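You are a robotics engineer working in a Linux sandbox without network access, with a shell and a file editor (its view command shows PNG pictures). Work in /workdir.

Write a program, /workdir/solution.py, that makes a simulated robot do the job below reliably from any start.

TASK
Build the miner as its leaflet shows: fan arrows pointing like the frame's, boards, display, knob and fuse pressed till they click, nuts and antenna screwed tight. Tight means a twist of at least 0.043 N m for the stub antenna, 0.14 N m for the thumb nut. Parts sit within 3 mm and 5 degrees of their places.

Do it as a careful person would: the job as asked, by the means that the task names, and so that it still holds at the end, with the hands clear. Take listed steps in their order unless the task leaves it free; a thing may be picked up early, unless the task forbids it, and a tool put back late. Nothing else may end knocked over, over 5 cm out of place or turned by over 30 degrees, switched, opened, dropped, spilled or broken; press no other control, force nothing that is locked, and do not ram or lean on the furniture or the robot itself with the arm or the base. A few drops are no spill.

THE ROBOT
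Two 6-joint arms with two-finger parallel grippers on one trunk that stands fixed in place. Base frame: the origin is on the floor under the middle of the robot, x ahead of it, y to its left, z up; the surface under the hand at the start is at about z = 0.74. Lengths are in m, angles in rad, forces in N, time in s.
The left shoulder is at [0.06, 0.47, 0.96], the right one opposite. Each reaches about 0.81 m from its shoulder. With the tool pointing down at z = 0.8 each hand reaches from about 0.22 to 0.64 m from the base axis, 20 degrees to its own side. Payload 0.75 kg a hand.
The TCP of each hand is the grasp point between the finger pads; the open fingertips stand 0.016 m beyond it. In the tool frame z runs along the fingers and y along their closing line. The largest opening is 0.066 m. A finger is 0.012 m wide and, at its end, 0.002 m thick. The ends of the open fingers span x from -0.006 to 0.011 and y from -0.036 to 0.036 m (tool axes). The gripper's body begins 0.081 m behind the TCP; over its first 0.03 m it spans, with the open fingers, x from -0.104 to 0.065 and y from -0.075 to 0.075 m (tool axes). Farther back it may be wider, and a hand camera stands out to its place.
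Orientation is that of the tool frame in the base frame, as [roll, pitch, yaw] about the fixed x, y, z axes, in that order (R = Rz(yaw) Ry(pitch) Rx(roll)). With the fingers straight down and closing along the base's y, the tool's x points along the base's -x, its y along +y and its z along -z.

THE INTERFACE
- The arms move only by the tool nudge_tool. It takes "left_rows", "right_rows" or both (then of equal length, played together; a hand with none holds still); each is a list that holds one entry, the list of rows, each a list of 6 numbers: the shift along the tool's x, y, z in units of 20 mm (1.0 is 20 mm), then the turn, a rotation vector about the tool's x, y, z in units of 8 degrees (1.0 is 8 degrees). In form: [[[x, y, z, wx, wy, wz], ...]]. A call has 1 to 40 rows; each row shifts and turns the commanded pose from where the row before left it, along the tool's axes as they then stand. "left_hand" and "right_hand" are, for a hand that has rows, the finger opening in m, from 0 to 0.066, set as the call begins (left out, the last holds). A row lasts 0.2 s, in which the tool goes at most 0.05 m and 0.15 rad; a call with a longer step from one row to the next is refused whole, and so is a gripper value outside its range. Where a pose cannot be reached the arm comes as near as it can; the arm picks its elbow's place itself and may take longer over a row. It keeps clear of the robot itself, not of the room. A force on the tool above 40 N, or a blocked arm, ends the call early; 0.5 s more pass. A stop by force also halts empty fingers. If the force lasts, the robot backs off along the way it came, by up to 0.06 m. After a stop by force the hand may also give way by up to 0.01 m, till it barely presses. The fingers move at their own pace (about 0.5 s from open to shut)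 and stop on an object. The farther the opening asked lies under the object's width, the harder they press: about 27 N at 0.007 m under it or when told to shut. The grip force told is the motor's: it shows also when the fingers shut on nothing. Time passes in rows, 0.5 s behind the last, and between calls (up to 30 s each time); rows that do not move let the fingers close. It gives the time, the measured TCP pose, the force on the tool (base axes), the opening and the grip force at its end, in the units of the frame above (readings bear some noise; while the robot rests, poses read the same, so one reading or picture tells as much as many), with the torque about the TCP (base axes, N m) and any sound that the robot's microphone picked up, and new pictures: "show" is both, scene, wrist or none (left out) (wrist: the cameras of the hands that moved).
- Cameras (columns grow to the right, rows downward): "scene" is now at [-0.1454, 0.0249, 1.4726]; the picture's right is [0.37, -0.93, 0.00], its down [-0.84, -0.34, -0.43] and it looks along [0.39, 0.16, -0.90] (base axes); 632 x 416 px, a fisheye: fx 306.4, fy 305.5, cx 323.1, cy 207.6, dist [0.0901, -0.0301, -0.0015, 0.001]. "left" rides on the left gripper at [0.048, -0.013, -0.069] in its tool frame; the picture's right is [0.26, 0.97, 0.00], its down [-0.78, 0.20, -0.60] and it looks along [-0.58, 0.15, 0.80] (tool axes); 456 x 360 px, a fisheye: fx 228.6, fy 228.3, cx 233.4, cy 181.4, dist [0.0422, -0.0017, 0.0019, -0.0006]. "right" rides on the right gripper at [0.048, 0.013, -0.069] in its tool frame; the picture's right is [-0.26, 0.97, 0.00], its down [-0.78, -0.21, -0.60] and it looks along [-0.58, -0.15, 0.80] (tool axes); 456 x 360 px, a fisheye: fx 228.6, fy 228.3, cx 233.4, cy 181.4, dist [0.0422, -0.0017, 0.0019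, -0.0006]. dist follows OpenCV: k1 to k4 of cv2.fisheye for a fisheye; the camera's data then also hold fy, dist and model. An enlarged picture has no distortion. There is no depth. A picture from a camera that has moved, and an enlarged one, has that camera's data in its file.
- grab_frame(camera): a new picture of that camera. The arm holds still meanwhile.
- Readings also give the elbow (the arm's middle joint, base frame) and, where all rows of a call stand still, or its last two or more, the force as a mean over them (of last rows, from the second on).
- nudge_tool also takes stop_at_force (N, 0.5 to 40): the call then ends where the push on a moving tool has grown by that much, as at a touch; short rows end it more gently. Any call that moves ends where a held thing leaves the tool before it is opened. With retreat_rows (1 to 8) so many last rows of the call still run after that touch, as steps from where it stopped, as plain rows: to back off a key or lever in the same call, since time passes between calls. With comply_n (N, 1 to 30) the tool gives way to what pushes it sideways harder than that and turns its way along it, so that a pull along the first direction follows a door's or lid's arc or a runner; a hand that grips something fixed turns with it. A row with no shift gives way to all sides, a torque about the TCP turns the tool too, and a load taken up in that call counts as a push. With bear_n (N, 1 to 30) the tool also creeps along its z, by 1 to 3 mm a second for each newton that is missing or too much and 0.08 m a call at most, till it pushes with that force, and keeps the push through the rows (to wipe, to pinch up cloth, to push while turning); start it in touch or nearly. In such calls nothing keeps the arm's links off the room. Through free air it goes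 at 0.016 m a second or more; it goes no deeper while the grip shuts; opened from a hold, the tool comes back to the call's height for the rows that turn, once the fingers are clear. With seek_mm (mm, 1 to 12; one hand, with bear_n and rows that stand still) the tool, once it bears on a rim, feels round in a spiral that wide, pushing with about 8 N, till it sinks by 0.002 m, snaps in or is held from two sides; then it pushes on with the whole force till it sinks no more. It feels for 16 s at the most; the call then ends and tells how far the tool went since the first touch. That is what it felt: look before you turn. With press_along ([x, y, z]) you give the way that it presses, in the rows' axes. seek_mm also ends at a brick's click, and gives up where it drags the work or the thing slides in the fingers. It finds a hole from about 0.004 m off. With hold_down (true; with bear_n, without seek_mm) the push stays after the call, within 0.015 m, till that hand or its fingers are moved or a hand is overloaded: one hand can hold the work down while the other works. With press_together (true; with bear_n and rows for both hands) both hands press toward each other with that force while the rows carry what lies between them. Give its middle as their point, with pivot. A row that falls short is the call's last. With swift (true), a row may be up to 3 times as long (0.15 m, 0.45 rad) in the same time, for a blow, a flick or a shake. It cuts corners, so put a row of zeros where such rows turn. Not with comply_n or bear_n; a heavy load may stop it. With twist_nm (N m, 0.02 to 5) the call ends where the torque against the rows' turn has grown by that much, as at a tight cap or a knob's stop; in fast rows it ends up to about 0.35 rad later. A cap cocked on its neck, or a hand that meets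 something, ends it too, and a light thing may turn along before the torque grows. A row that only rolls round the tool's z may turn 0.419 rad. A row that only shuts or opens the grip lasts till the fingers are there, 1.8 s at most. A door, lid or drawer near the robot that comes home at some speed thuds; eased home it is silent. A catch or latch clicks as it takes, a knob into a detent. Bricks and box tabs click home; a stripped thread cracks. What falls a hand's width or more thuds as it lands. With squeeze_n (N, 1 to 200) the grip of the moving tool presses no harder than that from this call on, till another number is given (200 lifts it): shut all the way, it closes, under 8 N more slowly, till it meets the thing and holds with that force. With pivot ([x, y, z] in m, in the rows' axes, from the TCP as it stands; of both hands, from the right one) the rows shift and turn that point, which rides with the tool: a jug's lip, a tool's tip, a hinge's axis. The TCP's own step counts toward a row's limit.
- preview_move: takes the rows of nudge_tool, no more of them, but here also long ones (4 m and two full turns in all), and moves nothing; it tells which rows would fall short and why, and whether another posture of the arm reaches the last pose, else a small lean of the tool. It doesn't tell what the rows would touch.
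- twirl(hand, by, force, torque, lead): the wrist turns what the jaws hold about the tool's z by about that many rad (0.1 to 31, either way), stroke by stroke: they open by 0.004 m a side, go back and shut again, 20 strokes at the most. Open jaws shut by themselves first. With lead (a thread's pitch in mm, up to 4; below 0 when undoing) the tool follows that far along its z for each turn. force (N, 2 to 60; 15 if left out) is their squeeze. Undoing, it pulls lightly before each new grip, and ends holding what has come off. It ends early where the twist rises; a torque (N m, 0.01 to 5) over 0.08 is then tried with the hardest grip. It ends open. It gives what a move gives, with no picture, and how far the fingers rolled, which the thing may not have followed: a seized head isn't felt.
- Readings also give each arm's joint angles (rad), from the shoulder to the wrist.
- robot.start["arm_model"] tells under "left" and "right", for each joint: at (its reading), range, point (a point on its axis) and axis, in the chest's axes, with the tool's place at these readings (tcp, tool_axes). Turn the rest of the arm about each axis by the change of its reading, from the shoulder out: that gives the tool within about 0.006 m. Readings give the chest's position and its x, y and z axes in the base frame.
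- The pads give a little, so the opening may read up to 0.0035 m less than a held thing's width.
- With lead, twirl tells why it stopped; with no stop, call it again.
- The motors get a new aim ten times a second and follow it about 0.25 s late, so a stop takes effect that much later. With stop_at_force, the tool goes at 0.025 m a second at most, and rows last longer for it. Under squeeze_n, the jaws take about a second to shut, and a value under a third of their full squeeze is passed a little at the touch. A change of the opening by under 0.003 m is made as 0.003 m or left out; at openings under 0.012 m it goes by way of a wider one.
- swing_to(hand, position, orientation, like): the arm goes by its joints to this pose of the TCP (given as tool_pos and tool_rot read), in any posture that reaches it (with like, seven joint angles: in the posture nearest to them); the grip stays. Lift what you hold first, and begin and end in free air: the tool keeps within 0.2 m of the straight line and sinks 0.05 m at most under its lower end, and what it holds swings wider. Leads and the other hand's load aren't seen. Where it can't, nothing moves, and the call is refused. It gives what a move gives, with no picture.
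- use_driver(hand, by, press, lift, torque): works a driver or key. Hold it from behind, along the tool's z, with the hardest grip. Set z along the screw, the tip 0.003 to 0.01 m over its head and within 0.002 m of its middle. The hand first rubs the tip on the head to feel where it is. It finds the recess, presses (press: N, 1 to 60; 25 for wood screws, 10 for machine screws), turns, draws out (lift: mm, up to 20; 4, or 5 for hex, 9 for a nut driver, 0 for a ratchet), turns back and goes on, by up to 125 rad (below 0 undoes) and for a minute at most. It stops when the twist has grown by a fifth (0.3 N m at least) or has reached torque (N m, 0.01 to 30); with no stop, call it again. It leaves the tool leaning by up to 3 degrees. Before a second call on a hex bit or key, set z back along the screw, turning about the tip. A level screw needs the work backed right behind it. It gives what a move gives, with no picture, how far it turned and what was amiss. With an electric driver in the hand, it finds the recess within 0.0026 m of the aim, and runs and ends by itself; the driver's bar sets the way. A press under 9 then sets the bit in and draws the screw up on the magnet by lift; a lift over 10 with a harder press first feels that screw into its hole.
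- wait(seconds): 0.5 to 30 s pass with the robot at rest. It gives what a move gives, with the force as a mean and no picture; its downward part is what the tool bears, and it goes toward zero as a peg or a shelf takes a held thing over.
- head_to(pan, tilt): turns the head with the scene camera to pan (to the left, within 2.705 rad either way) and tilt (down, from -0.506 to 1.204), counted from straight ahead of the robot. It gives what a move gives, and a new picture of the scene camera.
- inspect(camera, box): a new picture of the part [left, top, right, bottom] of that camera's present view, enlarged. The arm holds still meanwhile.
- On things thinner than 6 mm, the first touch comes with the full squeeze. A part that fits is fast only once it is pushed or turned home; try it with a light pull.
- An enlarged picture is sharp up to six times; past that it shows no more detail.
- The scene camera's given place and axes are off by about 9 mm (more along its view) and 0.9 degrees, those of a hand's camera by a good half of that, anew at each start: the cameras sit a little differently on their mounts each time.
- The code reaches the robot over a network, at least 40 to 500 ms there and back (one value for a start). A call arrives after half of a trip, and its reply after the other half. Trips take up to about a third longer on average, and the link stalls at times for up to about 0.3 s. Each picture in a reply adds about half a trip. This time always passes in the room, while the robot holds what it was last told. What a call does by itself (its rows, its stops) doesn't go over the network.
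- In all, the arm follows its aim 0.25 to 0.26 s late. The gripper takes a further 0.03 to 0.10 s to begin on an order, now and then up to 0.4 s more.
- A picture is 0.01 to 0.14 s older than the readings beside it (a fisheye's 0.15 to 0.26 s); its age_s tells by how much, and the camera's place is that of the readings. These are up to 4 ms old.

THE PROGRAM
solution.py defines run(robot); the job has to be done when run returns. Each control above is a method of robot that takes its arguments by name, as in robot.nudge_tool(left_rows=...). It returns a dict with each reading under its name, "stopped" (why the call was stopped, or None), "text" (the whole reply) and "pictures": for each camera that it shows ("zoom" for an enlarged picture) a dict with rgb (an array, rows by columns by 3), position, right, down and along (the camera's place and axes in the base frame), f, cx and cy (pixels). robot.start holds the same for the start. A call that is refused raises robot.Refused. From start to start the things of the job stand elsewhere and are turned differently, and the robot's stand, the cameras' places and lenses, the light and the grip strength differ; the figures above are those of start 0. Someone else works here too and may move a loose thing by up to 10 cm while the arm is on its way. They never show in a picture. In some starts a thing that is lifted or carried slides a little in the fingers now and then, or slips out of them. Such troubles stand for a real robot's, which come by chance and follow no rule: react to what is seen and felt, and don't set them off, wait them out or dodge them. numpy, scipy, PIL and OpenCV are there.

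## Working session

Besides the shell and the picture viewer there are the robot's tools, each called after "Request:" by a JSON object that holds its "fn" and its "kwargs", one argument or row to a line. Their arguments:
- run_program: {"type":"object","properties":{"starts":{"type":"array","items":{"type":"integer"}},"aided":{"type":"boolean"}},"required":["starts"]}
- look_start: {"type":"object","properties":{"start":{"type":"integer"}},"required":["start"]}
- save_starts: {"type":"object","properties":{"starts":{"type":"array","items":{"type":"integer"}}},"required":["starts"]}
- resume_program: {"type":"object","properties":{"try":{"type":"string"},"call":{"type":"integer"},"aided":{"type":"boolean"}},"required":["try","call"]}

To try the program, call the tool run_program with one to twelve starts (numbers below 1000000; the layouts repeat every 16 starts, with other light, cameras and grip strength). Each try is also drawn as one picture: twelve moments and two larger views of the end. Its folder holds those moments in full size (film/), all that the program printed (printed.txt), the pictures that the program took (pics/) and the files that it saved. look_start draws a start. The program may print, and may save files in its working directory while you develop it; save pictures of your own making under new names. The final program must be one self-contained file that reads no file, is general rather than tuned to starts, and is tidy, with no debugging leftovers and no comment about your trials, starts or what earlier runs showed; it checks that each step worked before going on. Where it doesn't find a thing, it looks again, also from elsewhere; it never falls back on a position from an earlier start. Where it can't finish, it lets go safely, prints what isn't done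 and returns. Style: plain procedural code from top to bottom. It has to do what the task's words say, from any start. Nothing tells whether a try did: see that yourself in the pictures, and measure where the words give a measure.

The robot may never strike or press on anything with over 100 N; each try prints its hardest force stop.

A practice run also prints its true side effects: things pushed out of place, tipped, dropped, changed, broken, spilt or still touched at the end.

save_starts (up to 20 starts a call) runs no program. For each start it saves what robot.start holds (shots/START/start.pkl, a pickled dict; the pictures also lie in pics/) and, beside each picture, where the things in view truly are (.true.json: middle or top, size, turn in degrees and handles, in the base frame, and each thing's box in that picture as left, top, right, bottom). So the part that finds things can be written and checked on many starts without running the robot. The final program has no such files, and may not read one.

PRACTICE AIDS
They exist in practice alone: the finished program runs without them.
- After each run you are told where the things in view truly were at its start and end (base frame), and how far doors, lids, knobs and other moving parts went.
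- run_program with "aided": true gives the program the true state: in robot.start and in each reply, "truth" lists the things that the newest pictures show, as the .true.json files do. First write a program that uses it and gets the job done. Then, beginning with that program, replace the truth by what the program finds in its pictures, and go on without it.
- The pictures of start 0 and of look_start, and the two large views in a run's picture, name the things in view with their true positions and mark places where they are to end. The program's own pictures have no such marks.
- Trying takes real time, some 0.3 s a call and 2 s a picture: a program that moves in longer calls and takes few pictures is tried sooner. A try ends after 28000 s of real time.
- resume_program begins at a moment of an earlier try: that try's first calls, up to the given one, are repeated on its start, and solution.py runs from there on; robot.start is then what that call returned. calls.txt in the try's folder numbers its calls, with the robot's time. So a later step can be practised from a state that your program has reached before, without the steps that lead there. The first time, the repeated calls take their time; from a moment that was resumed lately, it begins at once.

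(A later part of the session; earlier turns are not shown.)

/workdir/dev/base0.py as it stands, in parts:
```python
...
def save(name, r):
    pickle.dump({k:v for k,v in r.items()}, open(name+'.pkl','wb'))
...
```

Request:
{"fn": "run_program", "kwargs": {
  "starts": [180,181,182,183,184,185]
}}

```text
start 180: the program ran to its end; ended at 2219 s after 1121 calls; force stops 0; side effects: none; picture: runs/111_start180/film.png
truly, at the start (base frame, m): miner frame middle [0.545, 0.097, 0.786], turned -88.0 degrees; case fan middle [0.404, 0.469, 0.77], turned -7.0 degrees; case fan middle [0.563, 0.462, 0.77], turned -144.0 degrees; fan guard middle [0.504, 0.294, 0.78], turned -101.0 degrees; fan guard middle [0.532, 0.289, 0.78], turned -101.0 degrees; copper bus bar middle [0.447, 0.128, 0.744], turned 145.0 degrees; copper bus bar middle [0.37, -0.043, 0.744], turned 14.0 degrees; side panel middle [0.559, 0.283, 0.784], turned -101.0 degrees; side panel middle [0.587, 0.278, 0.784], turned -101.0 degrees; top deck middle [0.536, -0.123, 0.766], turned 44.0 degrees; hash board middle [0.296, 0.268, 0.78], turned -112.0 degrees; hash board middle [0.329, 0.254, 0.78], turned -112.0 degrees; hash board middle [0.363, 0.241, 0.78], turned -112.0 degrees; thumb nut middle [0.627, -0.337, 0.746], turned 89.0 degrees; thumb nut middle [0.309, 0.109, 0.746], turned 22.0 degrees; control board middle [0.458, -0.272, 0.751], turned 72.0 degrees
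truly, at the end (base frame, m): miner frame middle [0.265, 0.059, 0.786], turned 91.0 degrees; case fan middle [0.264, 0.126, 0.784], turned 91.0 degrees; case fan middle [0.266, -0.008, 0.784], turned 90.0 degrees; fan guard middle [0.264, 0.14, 0.789], turned -179.0 degrees; fan guard middle [0.266, -0.022, 0.789], turned 1.0 degrees; copper bus bar middle [0.265, 0.089, 0.819], turned -89.0 degrees; copper bus bar middle [0.265, 0.029, 0.819], turned 90.0 degrees; side panel middle [0.225, 0.058, 0.785], turned 91.0 degrees; side panel middle [0.305, 0.059, 0.785], turned 91.0 degrees; top deck middle [0.265, 0.059, 0.838], turned 90.0 degrees; hash board middle [0.269, 0.059, 0.786], turned 90.0 degrees; hash board middle [0.247, 0.059, 0.786], turned 91.0 degrees; hash board middle [0.291, 0.059, 0.786], turned 91.0 degrees; thumb nut middle [0.304, -0.011, 0.833], turned 15.0 degrees; thumb nut middle [0.227, 0.129, 0.833], turned -122.0 degrees; control board middle [0.281, 0.053, 0.842], turned 91.0 degrees
The miner is built.

start 181: the program ran to its end; ended at 2282 s after 1274 calls; force stops 0; side effects: none; picture: runs/111_start181/film.png
truly, at the start (base frame, m): miner frame middle [0.491, -0.066, 0.786], turned -83.0 degrees; case fan middle [0.326, 0.345, 0.77], turned 48.0 degrees; case fan middle [0.672, 0.205, 0.77], turned 98.0 degrees; fan guard middle [0.486, 0.195, 0.78], turned -92.0 degrees; fan guard middle [0.514, 0.194, 0.78], turned -92.0 degrees; copper bus bar middle [0.727, -0.369, 0.744], turned -134.0 degrees; copper bus bar middle [0.612, -0.078, 0.744], turned 17.0 degrees; side panel middle [0.542, 0.193, 0.784], turned -92.0 degrees; side panel middle [0.57, 0.192, 0.784], turned -92.0 degrees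; top deck middle [0.486, -0.228, 0.763], turned 7.0 degrees; hash board middle [0.312, 0.201, 0.78], turned -120.0 degrees; hash board middle [0.343, 0.183, 0.78], turned -120.0 degrees; hash board middle [0.374, 0.165, 0.78], turned -120.0 degrees; thumb nut middle [0.601, 0.014, 0.746], turned -155.0 degrees; control board middle [0.255, -0.426, 0.758], turned 151.0 degrees; display module middle [0.482, -0.468, 0.744], turned 27.0 degrees
truly, at the end (base frame, m): miner frame middle [0.271, 0.001, 0.786], turned 73.0 degrees; case fan middle [0.29, 0.064, 0.784], turned 73.0 degrees; case fan middle [0.251, -0.063, 0.784], turned 73.0 degrees; fan guard middle [0.295, 0.078, 0.789], turned 163.0 degrees; fan guard middle [0.247, -0.077, 0.789], turned -17.0 degrees; side panel middle [0.233, 0.012, 0.785], turned 73.0 degrees; side panel middle [0.308, -0.011, 0.785], turned -107.0 degrees; top deck middle [0.271, 0.0, 0.838], turned 73.0 degrees; hash board middle [0.274, -0.001, 0.786], turned 73.0 degrees; hash board middle [0.253, 0.006, 0.786], turned 73.0 degrees; hash board middle [0.295, -0.007, 0.786], turned 73.0 degrees; thumb nut middle [0.255, 0.079, 0.833], turned 108.0 degrees; thumb nut middle [0.286, -0.078, 0.833], turned -71.0 degrees; control board middle [0.284, -0.011, 0.842], turned 73.0 degrees; display module middle [0.281, -0.02, 0.842], turned 72.0 degrees; speed knob middle [0.288, 0.009, 0.847], turned 20.0 degrees
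Mishap: the bus bar is not where it was
The miner is built.

start 182: the program ran to its end; ended at 1991 s after 1110 calls; force stops 0; side effects: none; picture: runs/111_start182/film.png
truly, at the start (base frame, m): miner frame middle [0.421, 0.119, 0.786], turned 52.0 degrees; case fan middle [0.361, 0.546, 0.77], turned -33.0 degrees; case fan middle [0.28, 0.375, 0.77], turned 102.0 degrees; fan guard middle [0.418, 0.367, 0.78], turned -88.0 degrees; fan guard middle [0.446, 0.368, 0.78], turned -88.0 degrees; copper bus bar middle [0.282, 0.074, 0.744], turned -117.0 degrees; copper bus bar middle [0.535, -0.236, 0.744], turned -162.0 degrees; side panel middle [0.473, 0.369, 0.784], turned -88.0 degrees; side panel middle [0.501, 0.37, 0.784], turned -88.0 degrees; top deck middle [0.391, -0.12, 0.766], turned 87.0 degrees; hash board middle [0.212, 0.229, 0.78], turned -96.0 degrees; hash board middle [0.247, 0.225, 0.78], turned -96.0 degrees; hash board middle [0.283, 0.222, 0.78], turned -96.0 degrees; thumb nut middle [0.384, -0.339, 0.746], turned -147.0 degrees; control board middle [0.553, -0.304, 0.748], turned 71.0 degrees; display module middle [0.44, -0.338, 0.744], turned 177.0 degrees
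truly, at the end (base frame, m): miner frame middle [0.244, -0.011, 0.786], turned 87.0 degrees; case fan middle [0.248, 0.055, 0.784], turned 87.0 degrees; case fan middle [0.241, -0.077, 0.784], turned 87.0 degrees; fan guard middle [0.248, 0.07, 0.789], turned 177.0 degrees; fan guard middle [0.239, -0.092, 0.789], turned -3.0 degrees; copper bus bar middle [0.246, 0.019, 0.819], turned 87.0 degrees; side panel middle [0.204, -0.009, 0.785], turned 87.0 degrees; side panel middle [0.284, -0.013, 0.785], turned 87.0 degrees; top deck middle [0.244, -0.011, 0.838], turned 87.0 degrees; hash board middle [0.226, -0.01, 0.786], turned 87.0 degrees; hash board middle [0.27, -0.012, 0.786], turned 87.0 degrees; hash board middle [0.248, -0.011, 0.786], turned 87.0 degrees; thumb nut middle [0.278, -0.083, 0.833], turned -167.0 degrees; thumb nut middle [0.21, 0.061, 0.833], turned 58.0 degrees; control board middle [0.259, -0.018, 0.842], turned 86.0 degrees; display module middle [0.259, -0.028, 0.842], turned 86.0 degrees
The miner is built.

start 183: the program ran to its end; ended at 2080 s after 1137 calls; force stops 0; side effects: none; picture: runs/111_start183/film.png
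truly, at the start (base frame, m): miner frame middle [0.509, 0.061, 0.786], turned -78.0 degrees; case fan middle [0.316, 0.42, 0.77], turned -42.0 degrees; case fan middle [0.406, 0.507, 0.77], turned 30.0 degrees; fan guard middle [0.446, 0.312, 0.78], turned -104.0 degrees; fan guard middle [0.473, 0.305, 0.78], turned -104.0 degrees; copper bus bar middle [0.414, 0.018, 0.744], turned 1.0 degrees; copper bus bar middle [0.403, -0.427, 0.744], turned -75.0 degrees; side panel middle [0.5, 0.298, 0.784], turned -104.0 degrees; side panel middle [0.527, 0.291, 0.784], turned -104.0 degrees; top deck middle [0.483, -0.195, 0.766], turned -98.0 degrees; hash board middle [0.253, 0.207, 0.78], turned -87.0 degrees; hash board middle [0.289, 0.209, 0.78], turned -87.0 degrees; hash board middle [0.325, 0.211, 0.78], turned -87.0 degrees; thumb nut middle [0.353, 0.115, 0.746], turned 177.0 degrees; control board middle [0.368, 0.043, 0.748], turned 101.0 degrees; display module middle [0.562, -0.336, 0.744], turned 92.0 degrees
truly, at the end (base frame, m): miner frame middle [0.274, 0.008, 0.786], turned 74.0 degrees; case fan middle [0.293, 0.072, 0.784], turned 74.0 degrees; case fan middle [0.255, -0.056, 0.784], turned 74.0 degrees; fan guard middle [0.297, 0.086, 0.789], turned 164.0 degrees; fan guard middle [0.251, -0.069, 0.789], turned -16.0 degrees; copper bus bar middle [0.266, -0.021, 0.819], turned 74.0 degrees; copper bus bar middle [0.282, 0.036, 0.819], turned 74.0 degrees; side panel middle [0.236, 0.019, 0.785], turned 74.0 degrees; side panel middle [0.312, -0.003, 0.785], turned 74.0 degrees; top deck middle [0.274, 0.008, 0.838], turned 74.0 degrees; hash board middle [0.278, 0.007, 0.786], turned 74.0 degrees; hash board middle [0.256, 0.013,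 0.786], turned 74.0 degrees; hash board middle [0.299, 0.001, 0.786], turned 74.0 degrees; thumb nut middle [0.291, -0.07, 0.833], turned -53.0 degrees; thumb nut middle [0.257, 0.086, 0.833], turned -46.0 degrees; control board middle [0.287, -0.002, 0.842], turned 74.0 degrees
The miner is built.

start 184: the program ran to its end; ended at 2171 s after 1090 calls; force stops 0; side effects: none; picture: runs/111_start184/film.png
truly, at the start (base frame, m): miner frame middle [0.415, 0.0, 0.786], turned -90.0 degrees; case fan middle [0.374, 0.339, 0.77], turned -18.0 degrees; case fan middle [0.672, 0.359, 0.77], turned -86.0 degrees; fan guard middle [0.462, 0.257, 0.78], turned -81.0 degrees; fan guard middle [0.489, 0.261, 0.78], turned -81.0 degrees; copper bus bar middle [0.314, -0.068, 0.744], turned 87.0 degrees; copper bus bar middle [0.372, -0.22, 0.744], turned -52.0 degrees; side panel middle [0.517, 0.266, 0.784], turned -81.0 degrees; side panel middle [0.545, 0.27, 0.784], turned -81.0 degrees; top deck middle [0.694, -0.261, 0.761], turned 29.0 degrees; hash board middle [0.259, 0.162, 0.78], turned -89.0 degrees; hash board middle [0.295, 0.162, 0.78], turned -89.0 degrees; hash board middle [0.331, 0.163, 0.78], turned -89.0 degrees; thumb nut middle [0.499, 0.094, 0.746], turned 157.0 degrees; thumb nut middle [0.53, -0.327, 0.746], turned -166.0 degrees; control board middle [0.511, -0.023, 0.748], turned -13.0 degrees
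truly, at the end (base frame, m): miner frame middle [0.299, 0.029, 0.786], turned -5.0 degrees; case fan middle [0.366, 0.023, 0.784], turned -5.0 degrees; case fan middle [0.233, 0.034, 0.784], turned -5.0 degrees; fan guard middle [0.219, 0.036, 0.789], turned 85.0 degrees; fan guard middle [0.379, 0.022, 0.789], turned -95.0 degrees; copper bus bar middle [0.27, 0.031, 0.819], turned 175.0 degrees; copper bus bar middle [0.329, 0.026, 0.819], turned 175.0 degrees; side panel middle [0.303, 0.068, 0.785], turned -5.0 degrees; side panel middle [0.296, -0.01, 0.785], turned -5.0 degrees; top deck middle [0.3, 0.029, 0.838], turned -5.0 degrees; hash board middle [0.299, 0.025, 0.786], turned -5.0 degrees; hash board middle [0.301, 0.047, 0.786], turned -5.0 degrees; hash board middle [0.297, 0.003, 0.786], turned -5.0 degrees; thumb nut middle [0.372, 0.061, 0.833], turned 76.0 degrees; thumb nut middle [0.226, -0.003, 0.833], turned 137.0 degrees; control board middle [0.293, 0.013, 0.842], turned -5.0 degrees
The miner is built.

start 185: the program ran to its end; ended at 3096 s after 1389 calls; force stops 0; side effects: mn display on the floor; picture: runs/111_start185/film.png
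truly, at the start (base frame, m): miner frame middle [0.426, 0.095, 0.786], turned 21.0 degrees; case fan middle [0.573, 0.47, 0.77], turned 173.0 degrees; case fan middle [0.443, 0.467, 0.77], turned 115.0 degrees; fan guard middle [0.415, 0.343, 0.78], turned -99.0 degrees; fan guard middle [0.443, 0.339, 0.78], turned -99.0 degrees; copper bus bar middle [0.377, -0.199, 0.744], turned -160.0 degrees; side panel middle [0.47, 0.335, 0.784], turned -99.0 degrees; side panel middle [0.498, 0.331, 0.784], turned -99.0 degrees; top deck middle [0.409, -0.065, 0.764], turned 17.0 degrees; hash board middle [0.253, 0.303, 0.78], turned -58.0 degrees; hash board middle [0.283, 0.322, 0.78], turned -58.0 degrees; hash board middle [0.314, 0.342, 0.78], turned -58.0 degrees; thumb nut middle [0.409, -0.388, 0.746], turned -98.0 degrees; thumb nut middle [0.662, -0.222, 0.746], turned -156.0 degrees; control board middle [0.609, -0.245, 0.748], turned 29.0 degrees; speed knob middle [0.423, -0.271, 0.747], turned -22.0 degrees
truly, at the end (base frame, m): miner frame middle [0.323, 0.039, 0.786], turned 18.0 degrees; case fan middle [0.386, 0.059, 0.784], turned 17.0 degrees; case fan middle [0.259, 0.019, 0.784], turned 18.0 degrees; fan guard middle [0.4, 0.064, 0.789], turned 108.0 degrees; fan guard middle [0.246, 0.015, 0.789], turned 108.0 degrees; copper bus bar middle [0.294, 0.031, 0.819], turned -162.0 degrees; side panel middle [0.311, 0.077, 0.785], turned 18.0 degrees; side panel middle [0.335, 0.002, 0.785], turned 18.0 degrees; top deck middle [0.323, 0.039, 0.838], turned 17.0 degrees; hash board middle [0.324, 0.036, 0.786], turned 18.0 degrees; hash board middle [0.317, 0.057, 0.786], turned 18.0 degrees; hash board middle [0.331, 0.015, 0.786], turned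 17.0 degrees; thumb nut middle [0.268, -0.018, 0.833], turned -153.0 degrees; control board middle [0.322, 0.022, 0.842], turned 18.0 degrees; speed knob middle [0.423, -0.271, 0.747], turned -22.0 degrees; fuse middle [0.424, -0.212, 0.743], turned 116.0 degrees
Mishap: the display is not seen in the hand
Mishap: the display has slipped from the right hand
Mishap: a display is not to be found
Mishap: a display is not to be found
Mishap: a display is not to be found
Mishap: a display is not to be found
Mishap: a display is not to be found
Mishap: a display is not to be found
Mishap: a display is not to be found
Mishap: a display is not to be found
Mishap: a display is not to be found
Mishap: a display is not to be found
Stopped: a display is not to be found
Not fitted: display (1), knob (1), antenna (1), fuse (1)
```

```bash
cd /workdir; grep -n "not seen in the hand" -B26 -A12 solution.py | cut -c1-170; sed -n 840,860p solution.py; awk '{print $1,$2,$4}' runs/111_start185/calls.txt | awk '$1>880 && $1<1060' | tr '\n' ';' | cut -c1-5000
```

```text
2638-    locate(job, arm, [s for s in shots if s], [part])
2639-    if part.score > 0.4:
2640-        arm.grip = inv(tool(arm)) @ part.T
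2641-    T = spot @ inv(arm.grip)
2642-    sunk = max(0, (true_tool(arm, arm.goal) - tool(arm))[2, 3] / MM)
2643-    line(job, arm, raised(T, 6 + sunk), raised(T, sunk - 4), pace=4)
2644-    line(job, arm, raised(T, -3), pace=2)
2645-    thing.T, thing.state = pose((*(tool(arm) @ arm.grip)[:2, 3], spot[2, 3]), spot[:3, :3]), "loose"
2646-    let_go(job, arm, widest_opening(job, arm, T, arm.width, 14), clearance(thing))
2647-
2648-
2649-def hand_over(job, plan):
2650-    """Passes a part from the hand that holds it to the other one, in mid air."""
2651-    giver, taker, thing, k = plan.arm, other(job, plan.arm), plan.thing, plan.thing.kind
2652-    hold, height = plan.turned @ k.grasps[plan.next_grasp], clearance(thing)
2653-    opening, offer = least_opening(k.widths[plan.next_grasp] + 5), posture(giver, plan.meeting @ inv(giver.grip))
2654-    make_way(job, giver, [offer])
2655-    travel(job, giver, offer, pace=1.0, calm=True)
2656-    if not passes(job, taker, posture(taker, plan.meeting @ hold @ at(z=-height - 30)), calm=True, opening=opening + 20):
2657-        raise Trouble("there is no free way for the %s arm" % taker.name)
2658-    for looseness, back in ((3, height), (1, None)):
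2659-        part = in_hand(giver, looseness)
2660-        part.cov += spread(1.5, 0.5)
2661-        shots = [shoot(job, eye, apply(part.T, k.model.outline), 14) for eye in (giver.eye, job.head, taker.eye)]
2662-        locate(job, taker, [s for s in shots if s], [part])
2663-        if part.score < 0.35:
2664:            raise Trouble("the %s is not seen in the hand" % k.name)
2665-        giver.grip, T = inv(tool(giver)) @ part.T, part.T @ hold
2666-        if back:
2667-            line(job, taker, T @ at(z=-back), calm=True)
2668-    descend(job, taker, T, (15 - height) * T[:3, 2], opening)
2669-    shut_on(job, taker, k, plan.next_grasp, T, -height * T[:3, 2])
2670-    taker.held = thing
2671-    let_go(job, giver, least_opening(giver.width + 5), 40, -tool(giver)[:3, 2])
2672-    passes(job, giver, PARKED)
2673-
2674-
2675-def shove(job, plan):
2676-    """Pushes a thing over the table. It has to be found again afterwards."""
--
2696-    others = [t for t in miner(job) if t is not work.thing]
2697-    whole = model([s for t in others if t is base or t.kind.base == base.name for s in placed(t.model, inv(base.T) @ t.T)])
2698-    around = [(t.model, t.T) for t in others if t is not base and t.kind.base != base.name]
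2699-    target = sought(whole, base.T, spread((slack / 3, slack / 3, max(level, 1)), (level, level, slack / 6)), slack)
2700-    for _ in range(2):
2701-        locate(job, work.arm, [s for s in shots if s], [part, target], around)
2702-        if max(norm(item.step[:3]) / MM + norm(item.step[3:]) / DEG for item in (part, target)) < 2.5:
2703-            break
2704-        part.slack = target.slack = 3
2705-    job.doubt = 4 if target.score > 0.36 else 10
2706-    if target.score <= 0.36:
2707-        raise Trouble("the %s is not where it was" % base.name)
2708-    move_group(miner(job), target.T @ inv(base.on_frame))
2709-    work.local = target.T
2710-    return inv(work.local @ work.seat) @ part.T
2711-
2712-
2713-def measure_held(job, work):
2714-    """Finds how the part sits in the hand, where it may have slid, and gives its pose on the seat."""
2715-    arm, k = work.arm, work.thing.kind
2716-    for looseness in (1, 3):
2717-        part = in_hand(arm, looseness)
2718-        placed_at = measure(job, work, part, job.doubt)
2719-        if part.score > 0.5:
2720-            break
2721-    if part.score < 0.33:
2722:        raise Trouble("the %s is not seen in the hand" % k.name)
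2723-    if len(k.turns) > 2:
2724-        upright = (tool(arm) @ arm.grip)[:3, :3]
2725-        turned = log_rot(upright.T @ part.T[:3, :3])
2726-        part.T = pose(part.T[:3, 3], upright @ exp_rot(turned * (1, 1, 0) * (norm(turned[:2]) > (6 if k.twist else 3) * DEG)))
2727-    arm.grip = inv(tool(arm)) @ part.T
2728-    return placed_at
2729-
2730-
2731-def over_seat(work, mm):
2732-    """The tool pose that holds the part so high over its seat."""
2733-    return raised(work.local @ work.seat, mm) @ inv(work.arm.grip)
2734-
def lead_to(arm, q):
    """The command for the next posture, which lies ahead of it by the joints' sag and friction."""
    arm.lead = np.clip(arm.lead + 3 * (q - arm.goal), -PLAY, PLAY)
    arm.goal = q
    return q - sag(arm.side, q) + arm.lead


def check_move(job, mover, reply):
    """Raises Trouble if a hand has lost its load, or if something has held up the arm that moved."""
    stop = reply["stopped"] or ""
    for arm in job.arms:
        told = "left the" in stop and "(" + other(job, arm).name not in stop
        if arm.held and (told or arm.opening < max(arm.width - 6, 0.35)):
            thing, arm.held = arm.held, None
            thing.T = tool(arm) @ arm.grip
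            lose(job, thing)
            raise Trouble("the %s has slipped from the %s hand" % (thing.name, arm.name))
    if (stop and "left the" not in stop) or norm((tool(mover) - true_tool(mover, mover.goal))[:3, 3]) > 30 * MM:
        lose_aim(mover)
        raise Trouble("something is in the way of the %s arm" % mover.name)

881 1736.2 swing_to;882 1737.5 swing_to;883 1738.9 nudge_tool;884 1739.9 swing_to;885 1742.9 swing_to;886 1743.2 inspect;887 1744.4 swing_to;888 1745.4 swing_to;889 1747.0 nudge_tool;890 1748.3 swing_to;891 1749.7 swing_to;892 1751.0 swing_to;893 1752.3 swing_to;894 1753.7 nudge_tool;895 1754.7 swing_to;896 1757.0 swing_to;897 1757.3 inspect;898 1758.5 swing_to;899 1759.5 swing_to;900 1761.0 nudge_tool;901 1762.3 swing_to;902 1763.7 swing_to;903 1765.0 swing_to;904 1766.3 nudge_tool;905 1767.4 swing_to;906 1768.9 nudge_tool;907 1771.3 nudge_tool;908 1771.6 inspect;909 1772.0 inspect;910 1772.4 inspect;911 1783.3 nudge_tool;912 1786.5 nudge_tool;913 1786.8 inspect;914 1788.4 nudge_tool;915 1789.5 swing_to;916 1790.5 swing_to;917 1791.5 swing_to;918 1792.5 swing_to;919 1793.5 swing_to;920 1794.6 swing_to;921 1795.6 swing_to;922 1796.7 swing_to;923 1797.8 swing_to;924 1799.6 nudge_tool;925 1802.0 nudge_tool;926 1807.8 nudge_tool;927 1812.8 nudge_tool;928 1815.4 nudge_tool;929 1822.0 nudge_tool;930 1822.3 inspect;931 1822.7 inspect;932 1823.1 inspect;933 1825.6 swing_to;934 1826.7 swing_to;935 1827.8 swing_to;936 1828.8 swing_to;937 1829.8 swing_to;938 1830.8 swing_to;939 1831.8 swing_to;940 1833.6 nudge_tool;941 1833.9 inspect;942 1834.3 inspect;943 1834.7 inspect;944 1836.7 swing_to;945 1838.5 nudge_tool;946 1840.3 nudge_tool;947 1841.4 swing_to;948 1842.8 nudge_tool;949 1845.2 nudge_tool;950 1845.5 inspect;951 1845.9 inspect;952 1846.4 inspect;953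 1854.6 nudge_tool;954 1854.8 inspect;955 1856.5 nudge_tool;956 1857.5 swing_to;957 1858.5 swing_to;958 1859.5 swing_to;959 1860.6 swing_to;960 1861.6 swing_to;961 1862.6 swing_to;962 1863.7 swing_to;963 1865.5 nudge_tool;964 1867.9 nudge_tool;965 1873.8 nudge_tool;966 1879.7 nudge_tool;967 1882.3 nudge_tool;968 1889.6 nudge_tool;969 1889.9 inspect;970 1890.3 inspect;971 1890.7 inspect;972 1892.4 inspect;973 1892.8 inspect;974 1893.3 inspect;975 1896.3 nudge_tool;976 1902.5 nudge_tool;977 1908.3 nudge_tool;978 1909.3 swing_to;979 1910.7 nudge_tool;980 1911.7 swing_to;981 1914.1 nudge_tool;982 1914.5 inspect;983 1914.9 inspect;984 1915.3 inspect;985 1915.8 inspect;986 1916.2 inspect;987 1916.7 inspect;988 1917.1 inspect;989 1917.5 inspect;990 1924.0 nudge_tool;991 1924.3 inspect;992 1927.9 nudge_tool;993 1928.2 inspect;994 1945.9 nudge_tool;995 1946.1 inspect;996 1950.5 nudge_tool;997 1950.8 inspect;998 1956.1 nudge_tool;999 1956.4 inspect;1000 1979.9 nudge_tool;1001 1982.5 nudge_tool;1002 1982.8 inspect;1003 1986.6 nudge_tool;1004 1986.8 inspect;1005 1991.5 nudge_tool;1006 1991.7 inspect;1007 1997.9 nudge_tool;1008 1998.2 inspect;1009 2004.3 nudge_tool;1010 2004.6 inspect;1011 2010.8 nudge_tool;1012 2011.1 inspect;1013 2016.1 nudge_tool;1014 2016.4 inspect;1015 2020.5 nudge_tool;1016 2020.8 inspect;1017 2024.6 nudge_tool;1018 2024.8 inspect;1019 2028.6 nudge_tool;1020 2028.9 inspect;1021 2034.6 nudge_tool;1022 2043.5 nudge_tool;1023 2045.1 nudge_tool;1024 2045.4 inspect;1025 2045.8 inspect;1026 2046.3 inspect;1027 2046.7 inspect;1028 2047.2 inspect;1029 2047.6 inspect;1030 2048.0 inspect;1031 2048.5 inspect;1032 2055.9 nudge_tool;1033 2056.2 inspect;1034 2059.9 nudge_tool;1035 2060.2 inspect;1036 2065.5 nudge_tool;1037 2065.8 inspect;1038 2069.3 nudge_tool;1039 2069.6 inspect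;1040 2074.9 nudge_tool;1041 2075.2 inspect;1042 2084.3 nudge_tool;1043 2084.6 inspect;1044 2089.8 nudge_tool;1045 2090.0 inspect;1046 2094.6 nudge_tool;1047 2094.9 inspect;1048 2101.5 nudge_tool;1049 2101.8 inspect;1050 2107.5 nudge_tool;1051 2107.8 inspect;1052 2114.0 nudge_tool;1053 2114.3 inspect;1054 2119.2 nudge_tool;1055 2119.5 inspect;1056 2123.3 nudge_tool;1057 2123.5 inspect;1058 2126.7 nudge_tool;1059 2127.0 inspect;
```

View /workdir/runs/111_start185/film.png

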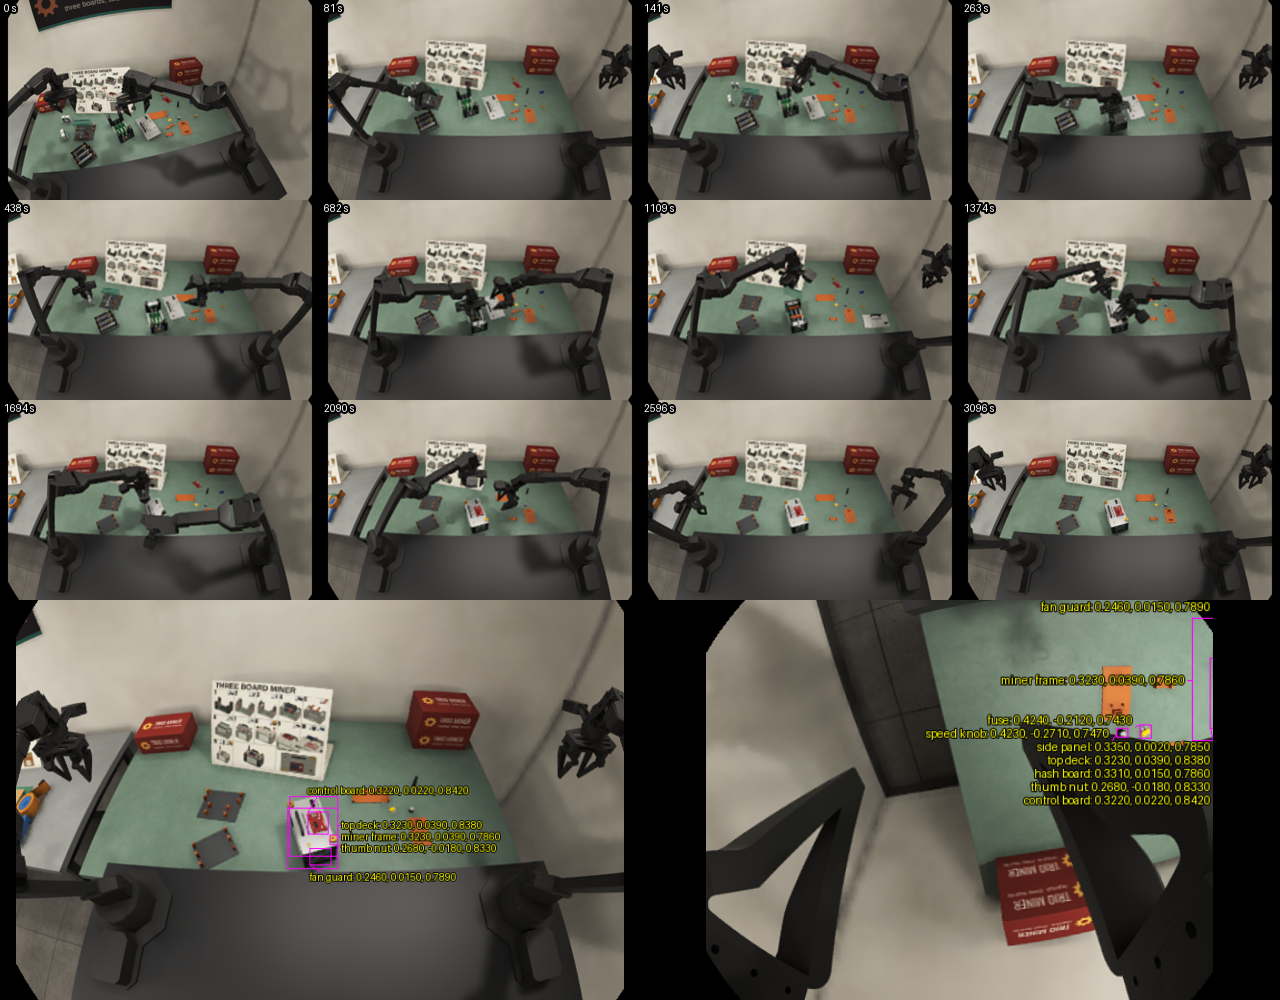

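```bash
cd /workdir; python3 - <<'E'
import glob, json
from PIL import Image, ImageDraw
d='runs/111_start185'
calls=[l.split() for l in open(d+'/calls.txt') if l[0].isdigit()]
ins=[c for c in calls if c[3] in('inspect',)]
pics=sorted(glob.glob(d+'/pics/*zoom.png'),key=lambda p:int(p.split('/')[-1].split('_')[0]))
print(len(ins),len(pics))
sel=[(c,p) for c,p in zip(ins,pics) if 950<=int(c[0])<=975]
W,H=400,400
sheet=Image.new('RGB',(W*4,H*((len(sel)+3)//4)))
for i,(c,p) in enumerate(sel):
    im=Image.open(p).convert('RGB'); im.thumbnail((W,H)); ImageDraw.Draw(im).text((4,4),c[0]+' '+c[1]+' '+p.split('/')[-1],fill='yellow'); sheet.paste(im,(W*(i%4),H*(i//4)))
sheet.save('/tmp/m.png')
E
grep -n "^def in_hand" -A10 solution.py; grep -n "^def survey" -A32 solution.py | cut -c1-160; grep -n "^PARKED" solution.py; grep -n "^def park" -A14 solution.py
```

```text
503 503
2626:def in_hand(arm, looseness=1):
2627-    doubt = spread((2 * looseness, 1, 2 * looseness), (1, 3 * looseness, 1), tool(arm)[:3, :3])
2628-    return sought(arm.held.model, tool(arm) @ arm.grip, doubt, 6 * looseness)
2629-
2630-
2631-def set_down(job, plan):
2632-    arm, thing, spot = plan.arm, plan.thing, plan.spot
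2633-    over = posture(arm, raised(spot, 28) @ inv(arm.grip))
2634-    make_way(job, arm, [over, posture(arm, spot @ inv(arm.grip))])
2635-    travel(job, arm, over, pace=1.0, calm=True)
2636-    part = in_hand(arm)
1846:def survey(job):
1847-    """Parks the arms and brings the list of things up to date by the head's camera."""
1848-    park(job)
1849-    shot = sort_colours(panorama(job))
1850-    groups = [[rack] + racked(job, rack) for rack in racks(job)]
1851-    for group in filter(None, groups + [miner(job)]):
1852-        check_group(job, shot, group)
1853-    check_known(job, shot)
1854-    add_missing(job, shot)
1855-    map_the_rest(job, shot)
1856-    while job.lost:
1857-        if lacking(job, job.lost[0]):
1858-            find_fallen(job, KINDS[job.lost[0]], shot)
1859-            map_the_rest(job, shot)
1860-        del job.lost[0]
1861-    for thing in [t for t in job.things if t.tumbled and t.state == "loose"]:
1862-        thing.kind = with_pinches(job, thing.name, thing.T, [] if on_its_end(thing) else obstacles(job, [thing]))
1863-    job.surveyed = True
1864-
1865-
1866-def look_around(job, name):
1867-    """Looks with the hands' cameras where the head sees badly, till no thing of this sort is lacking."""
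1868-    likely = job.strange + [apply(T, KINDS[name].model.middle) for T, _ in (niches(job, KINDS[name]) if name in KINDS else ())]
1869-    places = np.array([*np.repeat(np.reshape(likely, (-1, 3)), 20, axis=0), *job.blind])
1870-    while len(places) and lacking(job, name):
1871-        near = norm(places[:, None] - places) < 0.1
1872-        near = near[near.sum(1).argmax()]
1873-        points, places = np.unique(places[near], axis=0), places[~near]
1874-        arm = job.arms[int(points[:, 1].mean() < 0)]
1875-        watch(job, arm, points[::len(points) // 8 + 1], [other(job, arm).q], 70, (0.22, 0.27, 0.33))
1876-        shot = shoot(job, arm.eye, points, 70)
1877-        if shot:
1878-            add_missing(job, sort_colours(shot))
1265:PARKED = np.array([-0.4, -0.41, 1.86, 0.0, 1.7, -0.4])
1300:def park(job):
1301-    for arm in sorted(job.arms, key=lambda a: -tool(a)[2, 3]):
1302-        travel(job, arm, PARKED, **({} if arm.held else {"opening": 66}))
1303-
1304-
1305-# ---------------------------------------------------------------- finding things anywhere in a picture
1306-
1307-PALETTE = {"mat": (105, 125, 100), "black": (40, 41, 40), "grey": (85, 88, 80), "white": (190, 190, 172),
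1308-           "green": (34, 80, 48), "teal": (35, 85, 71), "blue": (35, 60, 115), "gold": (144, 109, 38),
1309-           "yellow": (226, 192, 24), "orange": (170, 90, 43), "red": (126, 50, 45)}
1310-SHADES = list(PALETTE)
1311-ALIKE = np.eye(len(SHADES))
1312-for pair in (("black", "grey"), ("grey", "white"), ("green", "teal"), ("green", "black"), ("blue", "black"),
1313-             ("gold", "yellow"), ("gold", "orange"), ("gold", "white"), ("red", "white")):
1314-    ALIKE[SHADES.index(pair[0]), SHADES.index(pair[1])] = 0.6 if "grey" in pair or "yellow" in pair else 0.3
```

View /tmp/m.png

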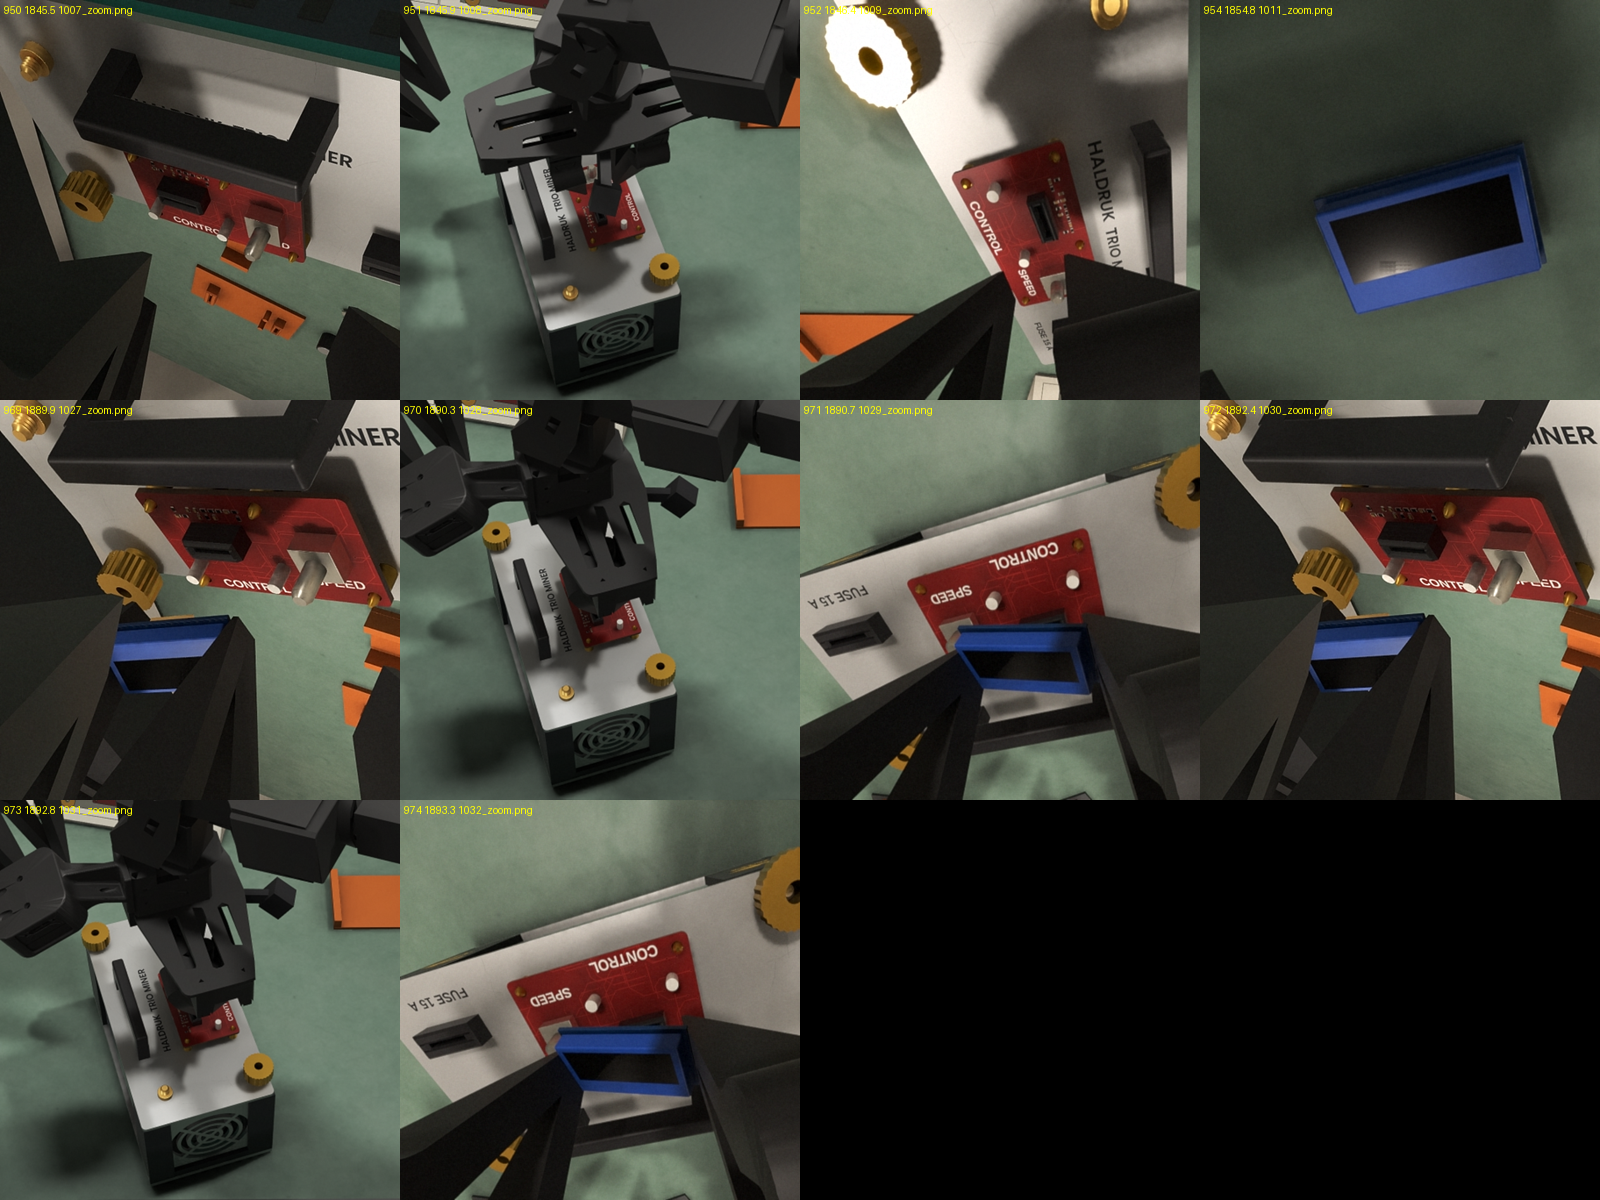

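```bash
cd /workdir; grep -n "def measure(" -B2 -A8 src/75_handle.py | head -30; sed -n '/^def measure_held/,/^def screw/p' src/75_handle.py | grep -v "#D" | head -190; sed -n '/^def aside_plan/,/^def [a-z]*_plan/p' src/72_choose.py | head -40; python3 - <<'E'
import re
src=open('/workdir/solution.py').read()
g={}; exec(src,g)
import numpy as np
print([n for n in g if 'forward' in n or n in('fk','flange','tool_of','chain')])
E
```

```text
231-# ---------------------------------------------------------------- fitting a part
232-
233:def measure(job, work, part, slack, level=0.3):
234-    """Looks at a part and at its seat, which is within `level` degrees of level, with all three cameras.
235-
236-    Gives the part's pose on the seat."""
237-    k, base = work.thing.kind, work.base
238-    mouth = raised(work.local @ work.seat, min(k.depth, max(0, (part.T - work.local @ work.seat)[2, 3] / MM)))
239-    points = np.vstack([apply(part.T, k.model.outline), apply(mouth, k.model.outline[::2])])
240-    shots = [shoot(job, eye, points, 26) for eye in (other(job, work.arm).eye, job.head, work.arm.eye)]
241-    others = [t for t in miner(job) if t is not work.thing]
def measure_held(job, work):
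    """Finds how the part sits in the hand, where it may have slid, and gives its pose on the seat."""
    arm, k = work.arm, work.thing.kind
    for looseness in (1, 3):
        part = in_hand(arm, looseness)
        placed_at = measure(job, work, part, job.doubt)
        if part.score > 0.5:
            break
    if part.score < 0.33:
        raise Trouble("the %s is not seen in the hand" % k.name)
    if len(k.turns) > 2:
        upright = (tool(arm) @ arm.grip)[:3, :3]
        turned = log_rot(upright.T @ part.T[:3, :3])
        part.T = pose(part.T[:3, 3], upright @ exp_rot(turned * (1, 1, 0) * (norm(turned[:2]) > (6 if k.twist else 3) * DEG)))
    arm.grip = inv(tool(arm)) @ part.T
    return placed_at


def over_seat(work, mm):
    """The tool pose that holds the part so high over its seat."""
    return raised(work.local @ work.seat, mm) @ inv(work.arm.grip)


def pin_errors(k, placed_at):
    """How far the worst pin is beside its place, and how high the highest is over it, in millimetres."""
    error = (apply(placed_at, k.pins) - k.pins) / MM
    return norm(error[:, :2]).max(), error[:, 2].max()


def has_entered(k, placed_at):
    aside, height = pin_errors(k, placed_at)
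    return aside < min(1.8, 0.2 + 0.8 * (k.depth - height)) and height < k.depth - 0.8


def dip_in(job, work, offset):
    """Lines the held part up over its seat and dips it in gently. Tells whether it is seen to have entered."""
    arm, k = work.arm, work.thing.kind
    gripping = k.push and k.depth < 20
    dip = 1.5 if gripping else 4.5 if k.depth > 20 else 3
    T = shifted(over_seat(work, k.depth + 2.5), offset)
    arrive(job, arm, T, apply(arm.grip, k.pins), 0.5)
    nudge(job, arm, ((T - tool(arm))[2, 3] / MM - 2.5 - dip) * UP)
    if gripping:
        bear(job, arm, arm.q, -9 * UP, rest=2)
    return has_entered(k, measure_held(job, work)) or (k.twist > 0 and has_caught(job, work))


def has_caught(job, work):
    """Gives a part that is to be screwed down a light pull. If the miner is seen to follow, the hand goes back down."""
    arm, k, start = work.arm, work.thing.kind, true_tool(work.arm, work.arm.goal)
    line(job, arm, raised(start, 10), pace=3, calm=True)
    caught = pin_errors(k, measure(job, work, in_hand(arm), 10, 3))[1] < k.depth + 0.7
    if caught:
        line(job, arm, start, pace=3, calm=True)
    measure_held(job, work)
    return caught


def goes_home(job, work):
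    """Takes a part that has entered down to its seat, unless it is screwed there. Tells whether it got there."""
    k = work.thing.kind
    if k.twist:
        return True
    rest = lower(job, work, k.drop)
    return rest < 9 and press(job, work) if k.push else rest < 2.4


def insert(job, work):
    """Puts the held part in, feeling round for the place if it does not go in where it is seen to belong.

    If it enters but keeps stopping short, it is left there to be taken in another grasp."""
    arm, thing, k = work.arm, work.thing, work.thing.kind
    arm.bias, balks = np.zeros(6), 0
    for attempt, radius in enumerate((0, 0, 0, 0, 0.8, 0.8, 0.8, 1.2, 1.2, 1.5, 1.5)):
        entered = dip_in(job, work, radius * MM * rz(2.4 * attempt)[0])
        if entered and goes_home(job, work):
            return
        balks += entered
        if entered and balks > 1 and has_entered(k, measure_held(job, work)):
            thing.T, thing.state, thing.rack = work.base.T @ inv(work.local) @ tool(arm) @ arm.grip, "loose", miner(job)[0]
            let_go(job, arm, least_opening(arm.width), max(clearance(thing), 40))
            break
        rise = (over_seat(work, k.depth + 7) - tool(arm))[2, 3] / MM
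        line(job, arm, raised(true_tool(arm, arm.goal), rise), pace=5, calm=entered)
        if entered:
            measure_held(job, work)
    arm.failed[k.name, arm.grasp] += 3
    raise Trouble("the %s does not go in" % k.name)


def lower(job, work, height):
    """Slides the held part down in its guides. Gives how much it lacks of being `height` over its seat."""
    arm = work.arm
    while True:
        left = (tool(arm) - over_seat(work, height))[2, 3] / MM
        step = min(left, 22)
        if left < 0.6:
            return left
        glide(job, arm, posture(arm, moved(over_seat(work, height + left - step - 0.5), arm.bias)))
        rest = (tool(arm) - over_seat(work, height))[2, 3] / MM
        if step == left or rest > left - step + 5:
            return rest


def press(job, work):
    """Pushes down, harder and harder, till it clicks. Tells whether it has."""
    arm, start = work.arm, tool(work.arm)

    def sunk():
        return posture(arm, raised(start, (tool(arm) - start)[2, 3] / MM))

    for force in np.arange(10, work.thing.kind.push + 1, 6):
        bear(job, arm, sunk(), -force * UP, rest=2)
        if not arm.sure or job.clicks > work.clicks:
            break
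    ease_off(job, arm, sunk())
    return job.clicks > work.clicks


def rolled(arm, q, angle):
    """The posture q with the wrist at `angle`, counted in the direction that tightens a thread."""
    return np.r_[q[:5], -arm.side * angle]


def hold_down(job, arm, work, busy):
    """Sets a hand's shut fingers on the deck, away from the seat, so that the miner cannot slide or turn.

    Tells whether there was room for that."""
    spots = [(x, y, 2) for x in (-76, -50, 0, 50, 76) for y in (-36, -12, 12)] + [(x, 30, 27.9) for x in (-26, 26)]
    spots = apply(work.local, np.array(spots) * MM)
    n, yaw, lean = (a.ravel() for a in np.meshgrid(range(len(spots)), np.arange(0, 360, 20) * DEG, np.arange(-45, 46, 15) * DEG))
    T = pose(spots[n] + 5 * MM * np.abs(np.sin(lean))[:, None] * UP, pointing_down(yaw, lean)) @ inv(FINGERTIPS)
    cost = np.maximum(strain(arm, T), strain(arm, raised(T, 30))) + (0.15 / norm(spots[n] - (work.local @ work.seat)[:3, 3])) ** 2
    away = norm((T @ at(z=-120))[:, :2, 3] - (work.local @ work.seat)[:2, 3])
    order = [i for i in np.argsort(cost) if np.isfinite(cost[i]) and away[i] > 0.15]
    for first in range(0, len(order), 40):
        batch = T[order[first:first + 40]]
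        room = arm_room(job, arm, posture(arm, raised(batch, 10)), 0, busy)
        for press_at in batch[room > 7 * MM][:2]:
            set_fingers(job, arm, 0, rows=2)
            over = posture(arm, raised(press_at, 30))
            if passes(job, arm, over) or (passes(job, arm, PARKED) and passes(job, arm, over)):
                glide(job, arm, posture(arm, raised(press_at, 6)))
                glide(job, arm, posture(arm, raised(press_at, -2)))
                bear(job, arm, arm.q, -12 * UP)
                return True
    passes(job, arm, PARKED)
    return False


def on_thread(work, place):
    """The pose of the part that is being screwed down, on the upright axis through `place`."""
    k = work.thing.kind
    height = max(k.run - work.thread.turned, 0) * k.pitch / (2 * np.pi)
    return raised(pose((*place[:2, 3], (work.local @ work.seat)[2, 3])), height)


def round_thread(work, place, angle):
    """The tool pose that holds that part with the wrist at `angle`."""
    yaw = heading(true_tool(work.arm, rolled(work.arm, work.arm.q, angle)))
    return on_thread(work, place) @ at(R=rz(yaw)) @ work.thing.kind.grasps[0]


def grip_on_thread(job, work, place, angle):
    """Lowers the open fingers round a part that is on its thread near `place`, and shuts them. Gives its pose."""
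    arm, k = work.arm, work.thing.kind
    for attempt in range(3):
        part = sought(k.model, on_thread(work, place), spread((3, 3, 0.7 + attempt), 0.3), 8 + 4 * attempt)
        shots = [shoot(job, eye, apply(part.T, k.model.outline), 14) for eye in (arm.eye, job.head)[:attempt + 1]]
        locate(job, arm, [s for s in shots if s], [part])
        if part.score > 0.35:
            break
    else:
        raise Trouble("the %s is not seen on its thread" % k.name)
    height = (part.T - work.local @ work.seat)[2, 3] / MM
    if height > 2:
        work.thread.turned = min(work.thread.turned, k.run - (height - 2) * 2 * np.pi / k.pitch)
    arrive(job, arm, round_thread(work, part.T, angle), FINGERTIPS[None, :3, 3], 1.3)
    set_fingers(job, arm, 0, rows=3)
    arm.width, arm.grip = k.widths[0], inv(k.grasps[0])
    if arm.opening < arm.width - 3:
        raise Trouble("the fingers missed the %s" % k.name)
    return part.T


def grip_again(job, work, angle):
    """Lets go of that part, turns the wrist back to `angle` over it, and takes it again. Gives its pose."""
    arm, place = work.arm, tool(work.arm) @ work.arm.grip
    set_fingers(job, arm, arm.width + 18, rows=2)
    nudge(job, arm, 13 * UP)
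def aside_plan(job, thing, reserved=()):
    """The easiest way to put a thing where it is handy and in nobody's way.

    If it cannot be set upright, it is laid so that the next grasp can bring it nearer to that, or at least is easy."""
    k = thing.kind
    plans = [ferry_plan(job, thing, resting_spots(rest), onward_costs(job, thing, (0, 0)), reserved) for rest in k.rests]
    for n, spots in enumerate(map(resting_spots, k.falls if cheapest(plans) is NO_PLAN else ())):
        then, righting = Record(**{**vars(thing), "kind": with_pinches(job, k.name, spots[0], [])}), [30 * len(k.rests)] * 2
        for step, rest in enumerate(k.rests and k.rests + k.falls[:min(n, 1)]):
            costs = [spot_costs(arm, then, resting_spots(rest)).min(0) + 15 * step for arm in job.arms]
            righting = np.minimum(righting, np.transpose(costs))
        plans.append(ferry_plan(job, thing, spots, onward_costs(job, then, np.transpose(righting)), reserved))
    return cheapest(plans)


def passing_room(mover, hold, width, still, its_hold, its_width):
    """The room that a hand has, on its way to or from a hold on a part, beside the other hand that holds the part."""
    body = [(hand_model(still.side, round(its_width)), its_hold)]
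    ways = ((width, 0), (least_opening(width + 5), 0), (least_opening(width + 5), 12), (least_opening(width + 5), 28))
    return min((distances(apply(hold @ at(z=-back), dots), body) - extra).min()
               for dots, extra, back in [(*hand_dots(mover.side, round(opening)), back) for opening, back in ways])


def meeting_costs(arm, T, back):
    """The cost of each tool pose in mid air, to which the hand has to come from its own side and from `back` behind it."""
    cost, facing = np.full(len(T), np.inf), (arm.side * T[:, 1, 2] < -0.1) & (T[:, 2, 2] < 0.2)
    cost[facing] = np.maximum(strain(arm, T[facing]), strain(arm, T[facing] @ at(z=-back)))
    return cost


def handover_plan(job, thing, giver):
[]
```

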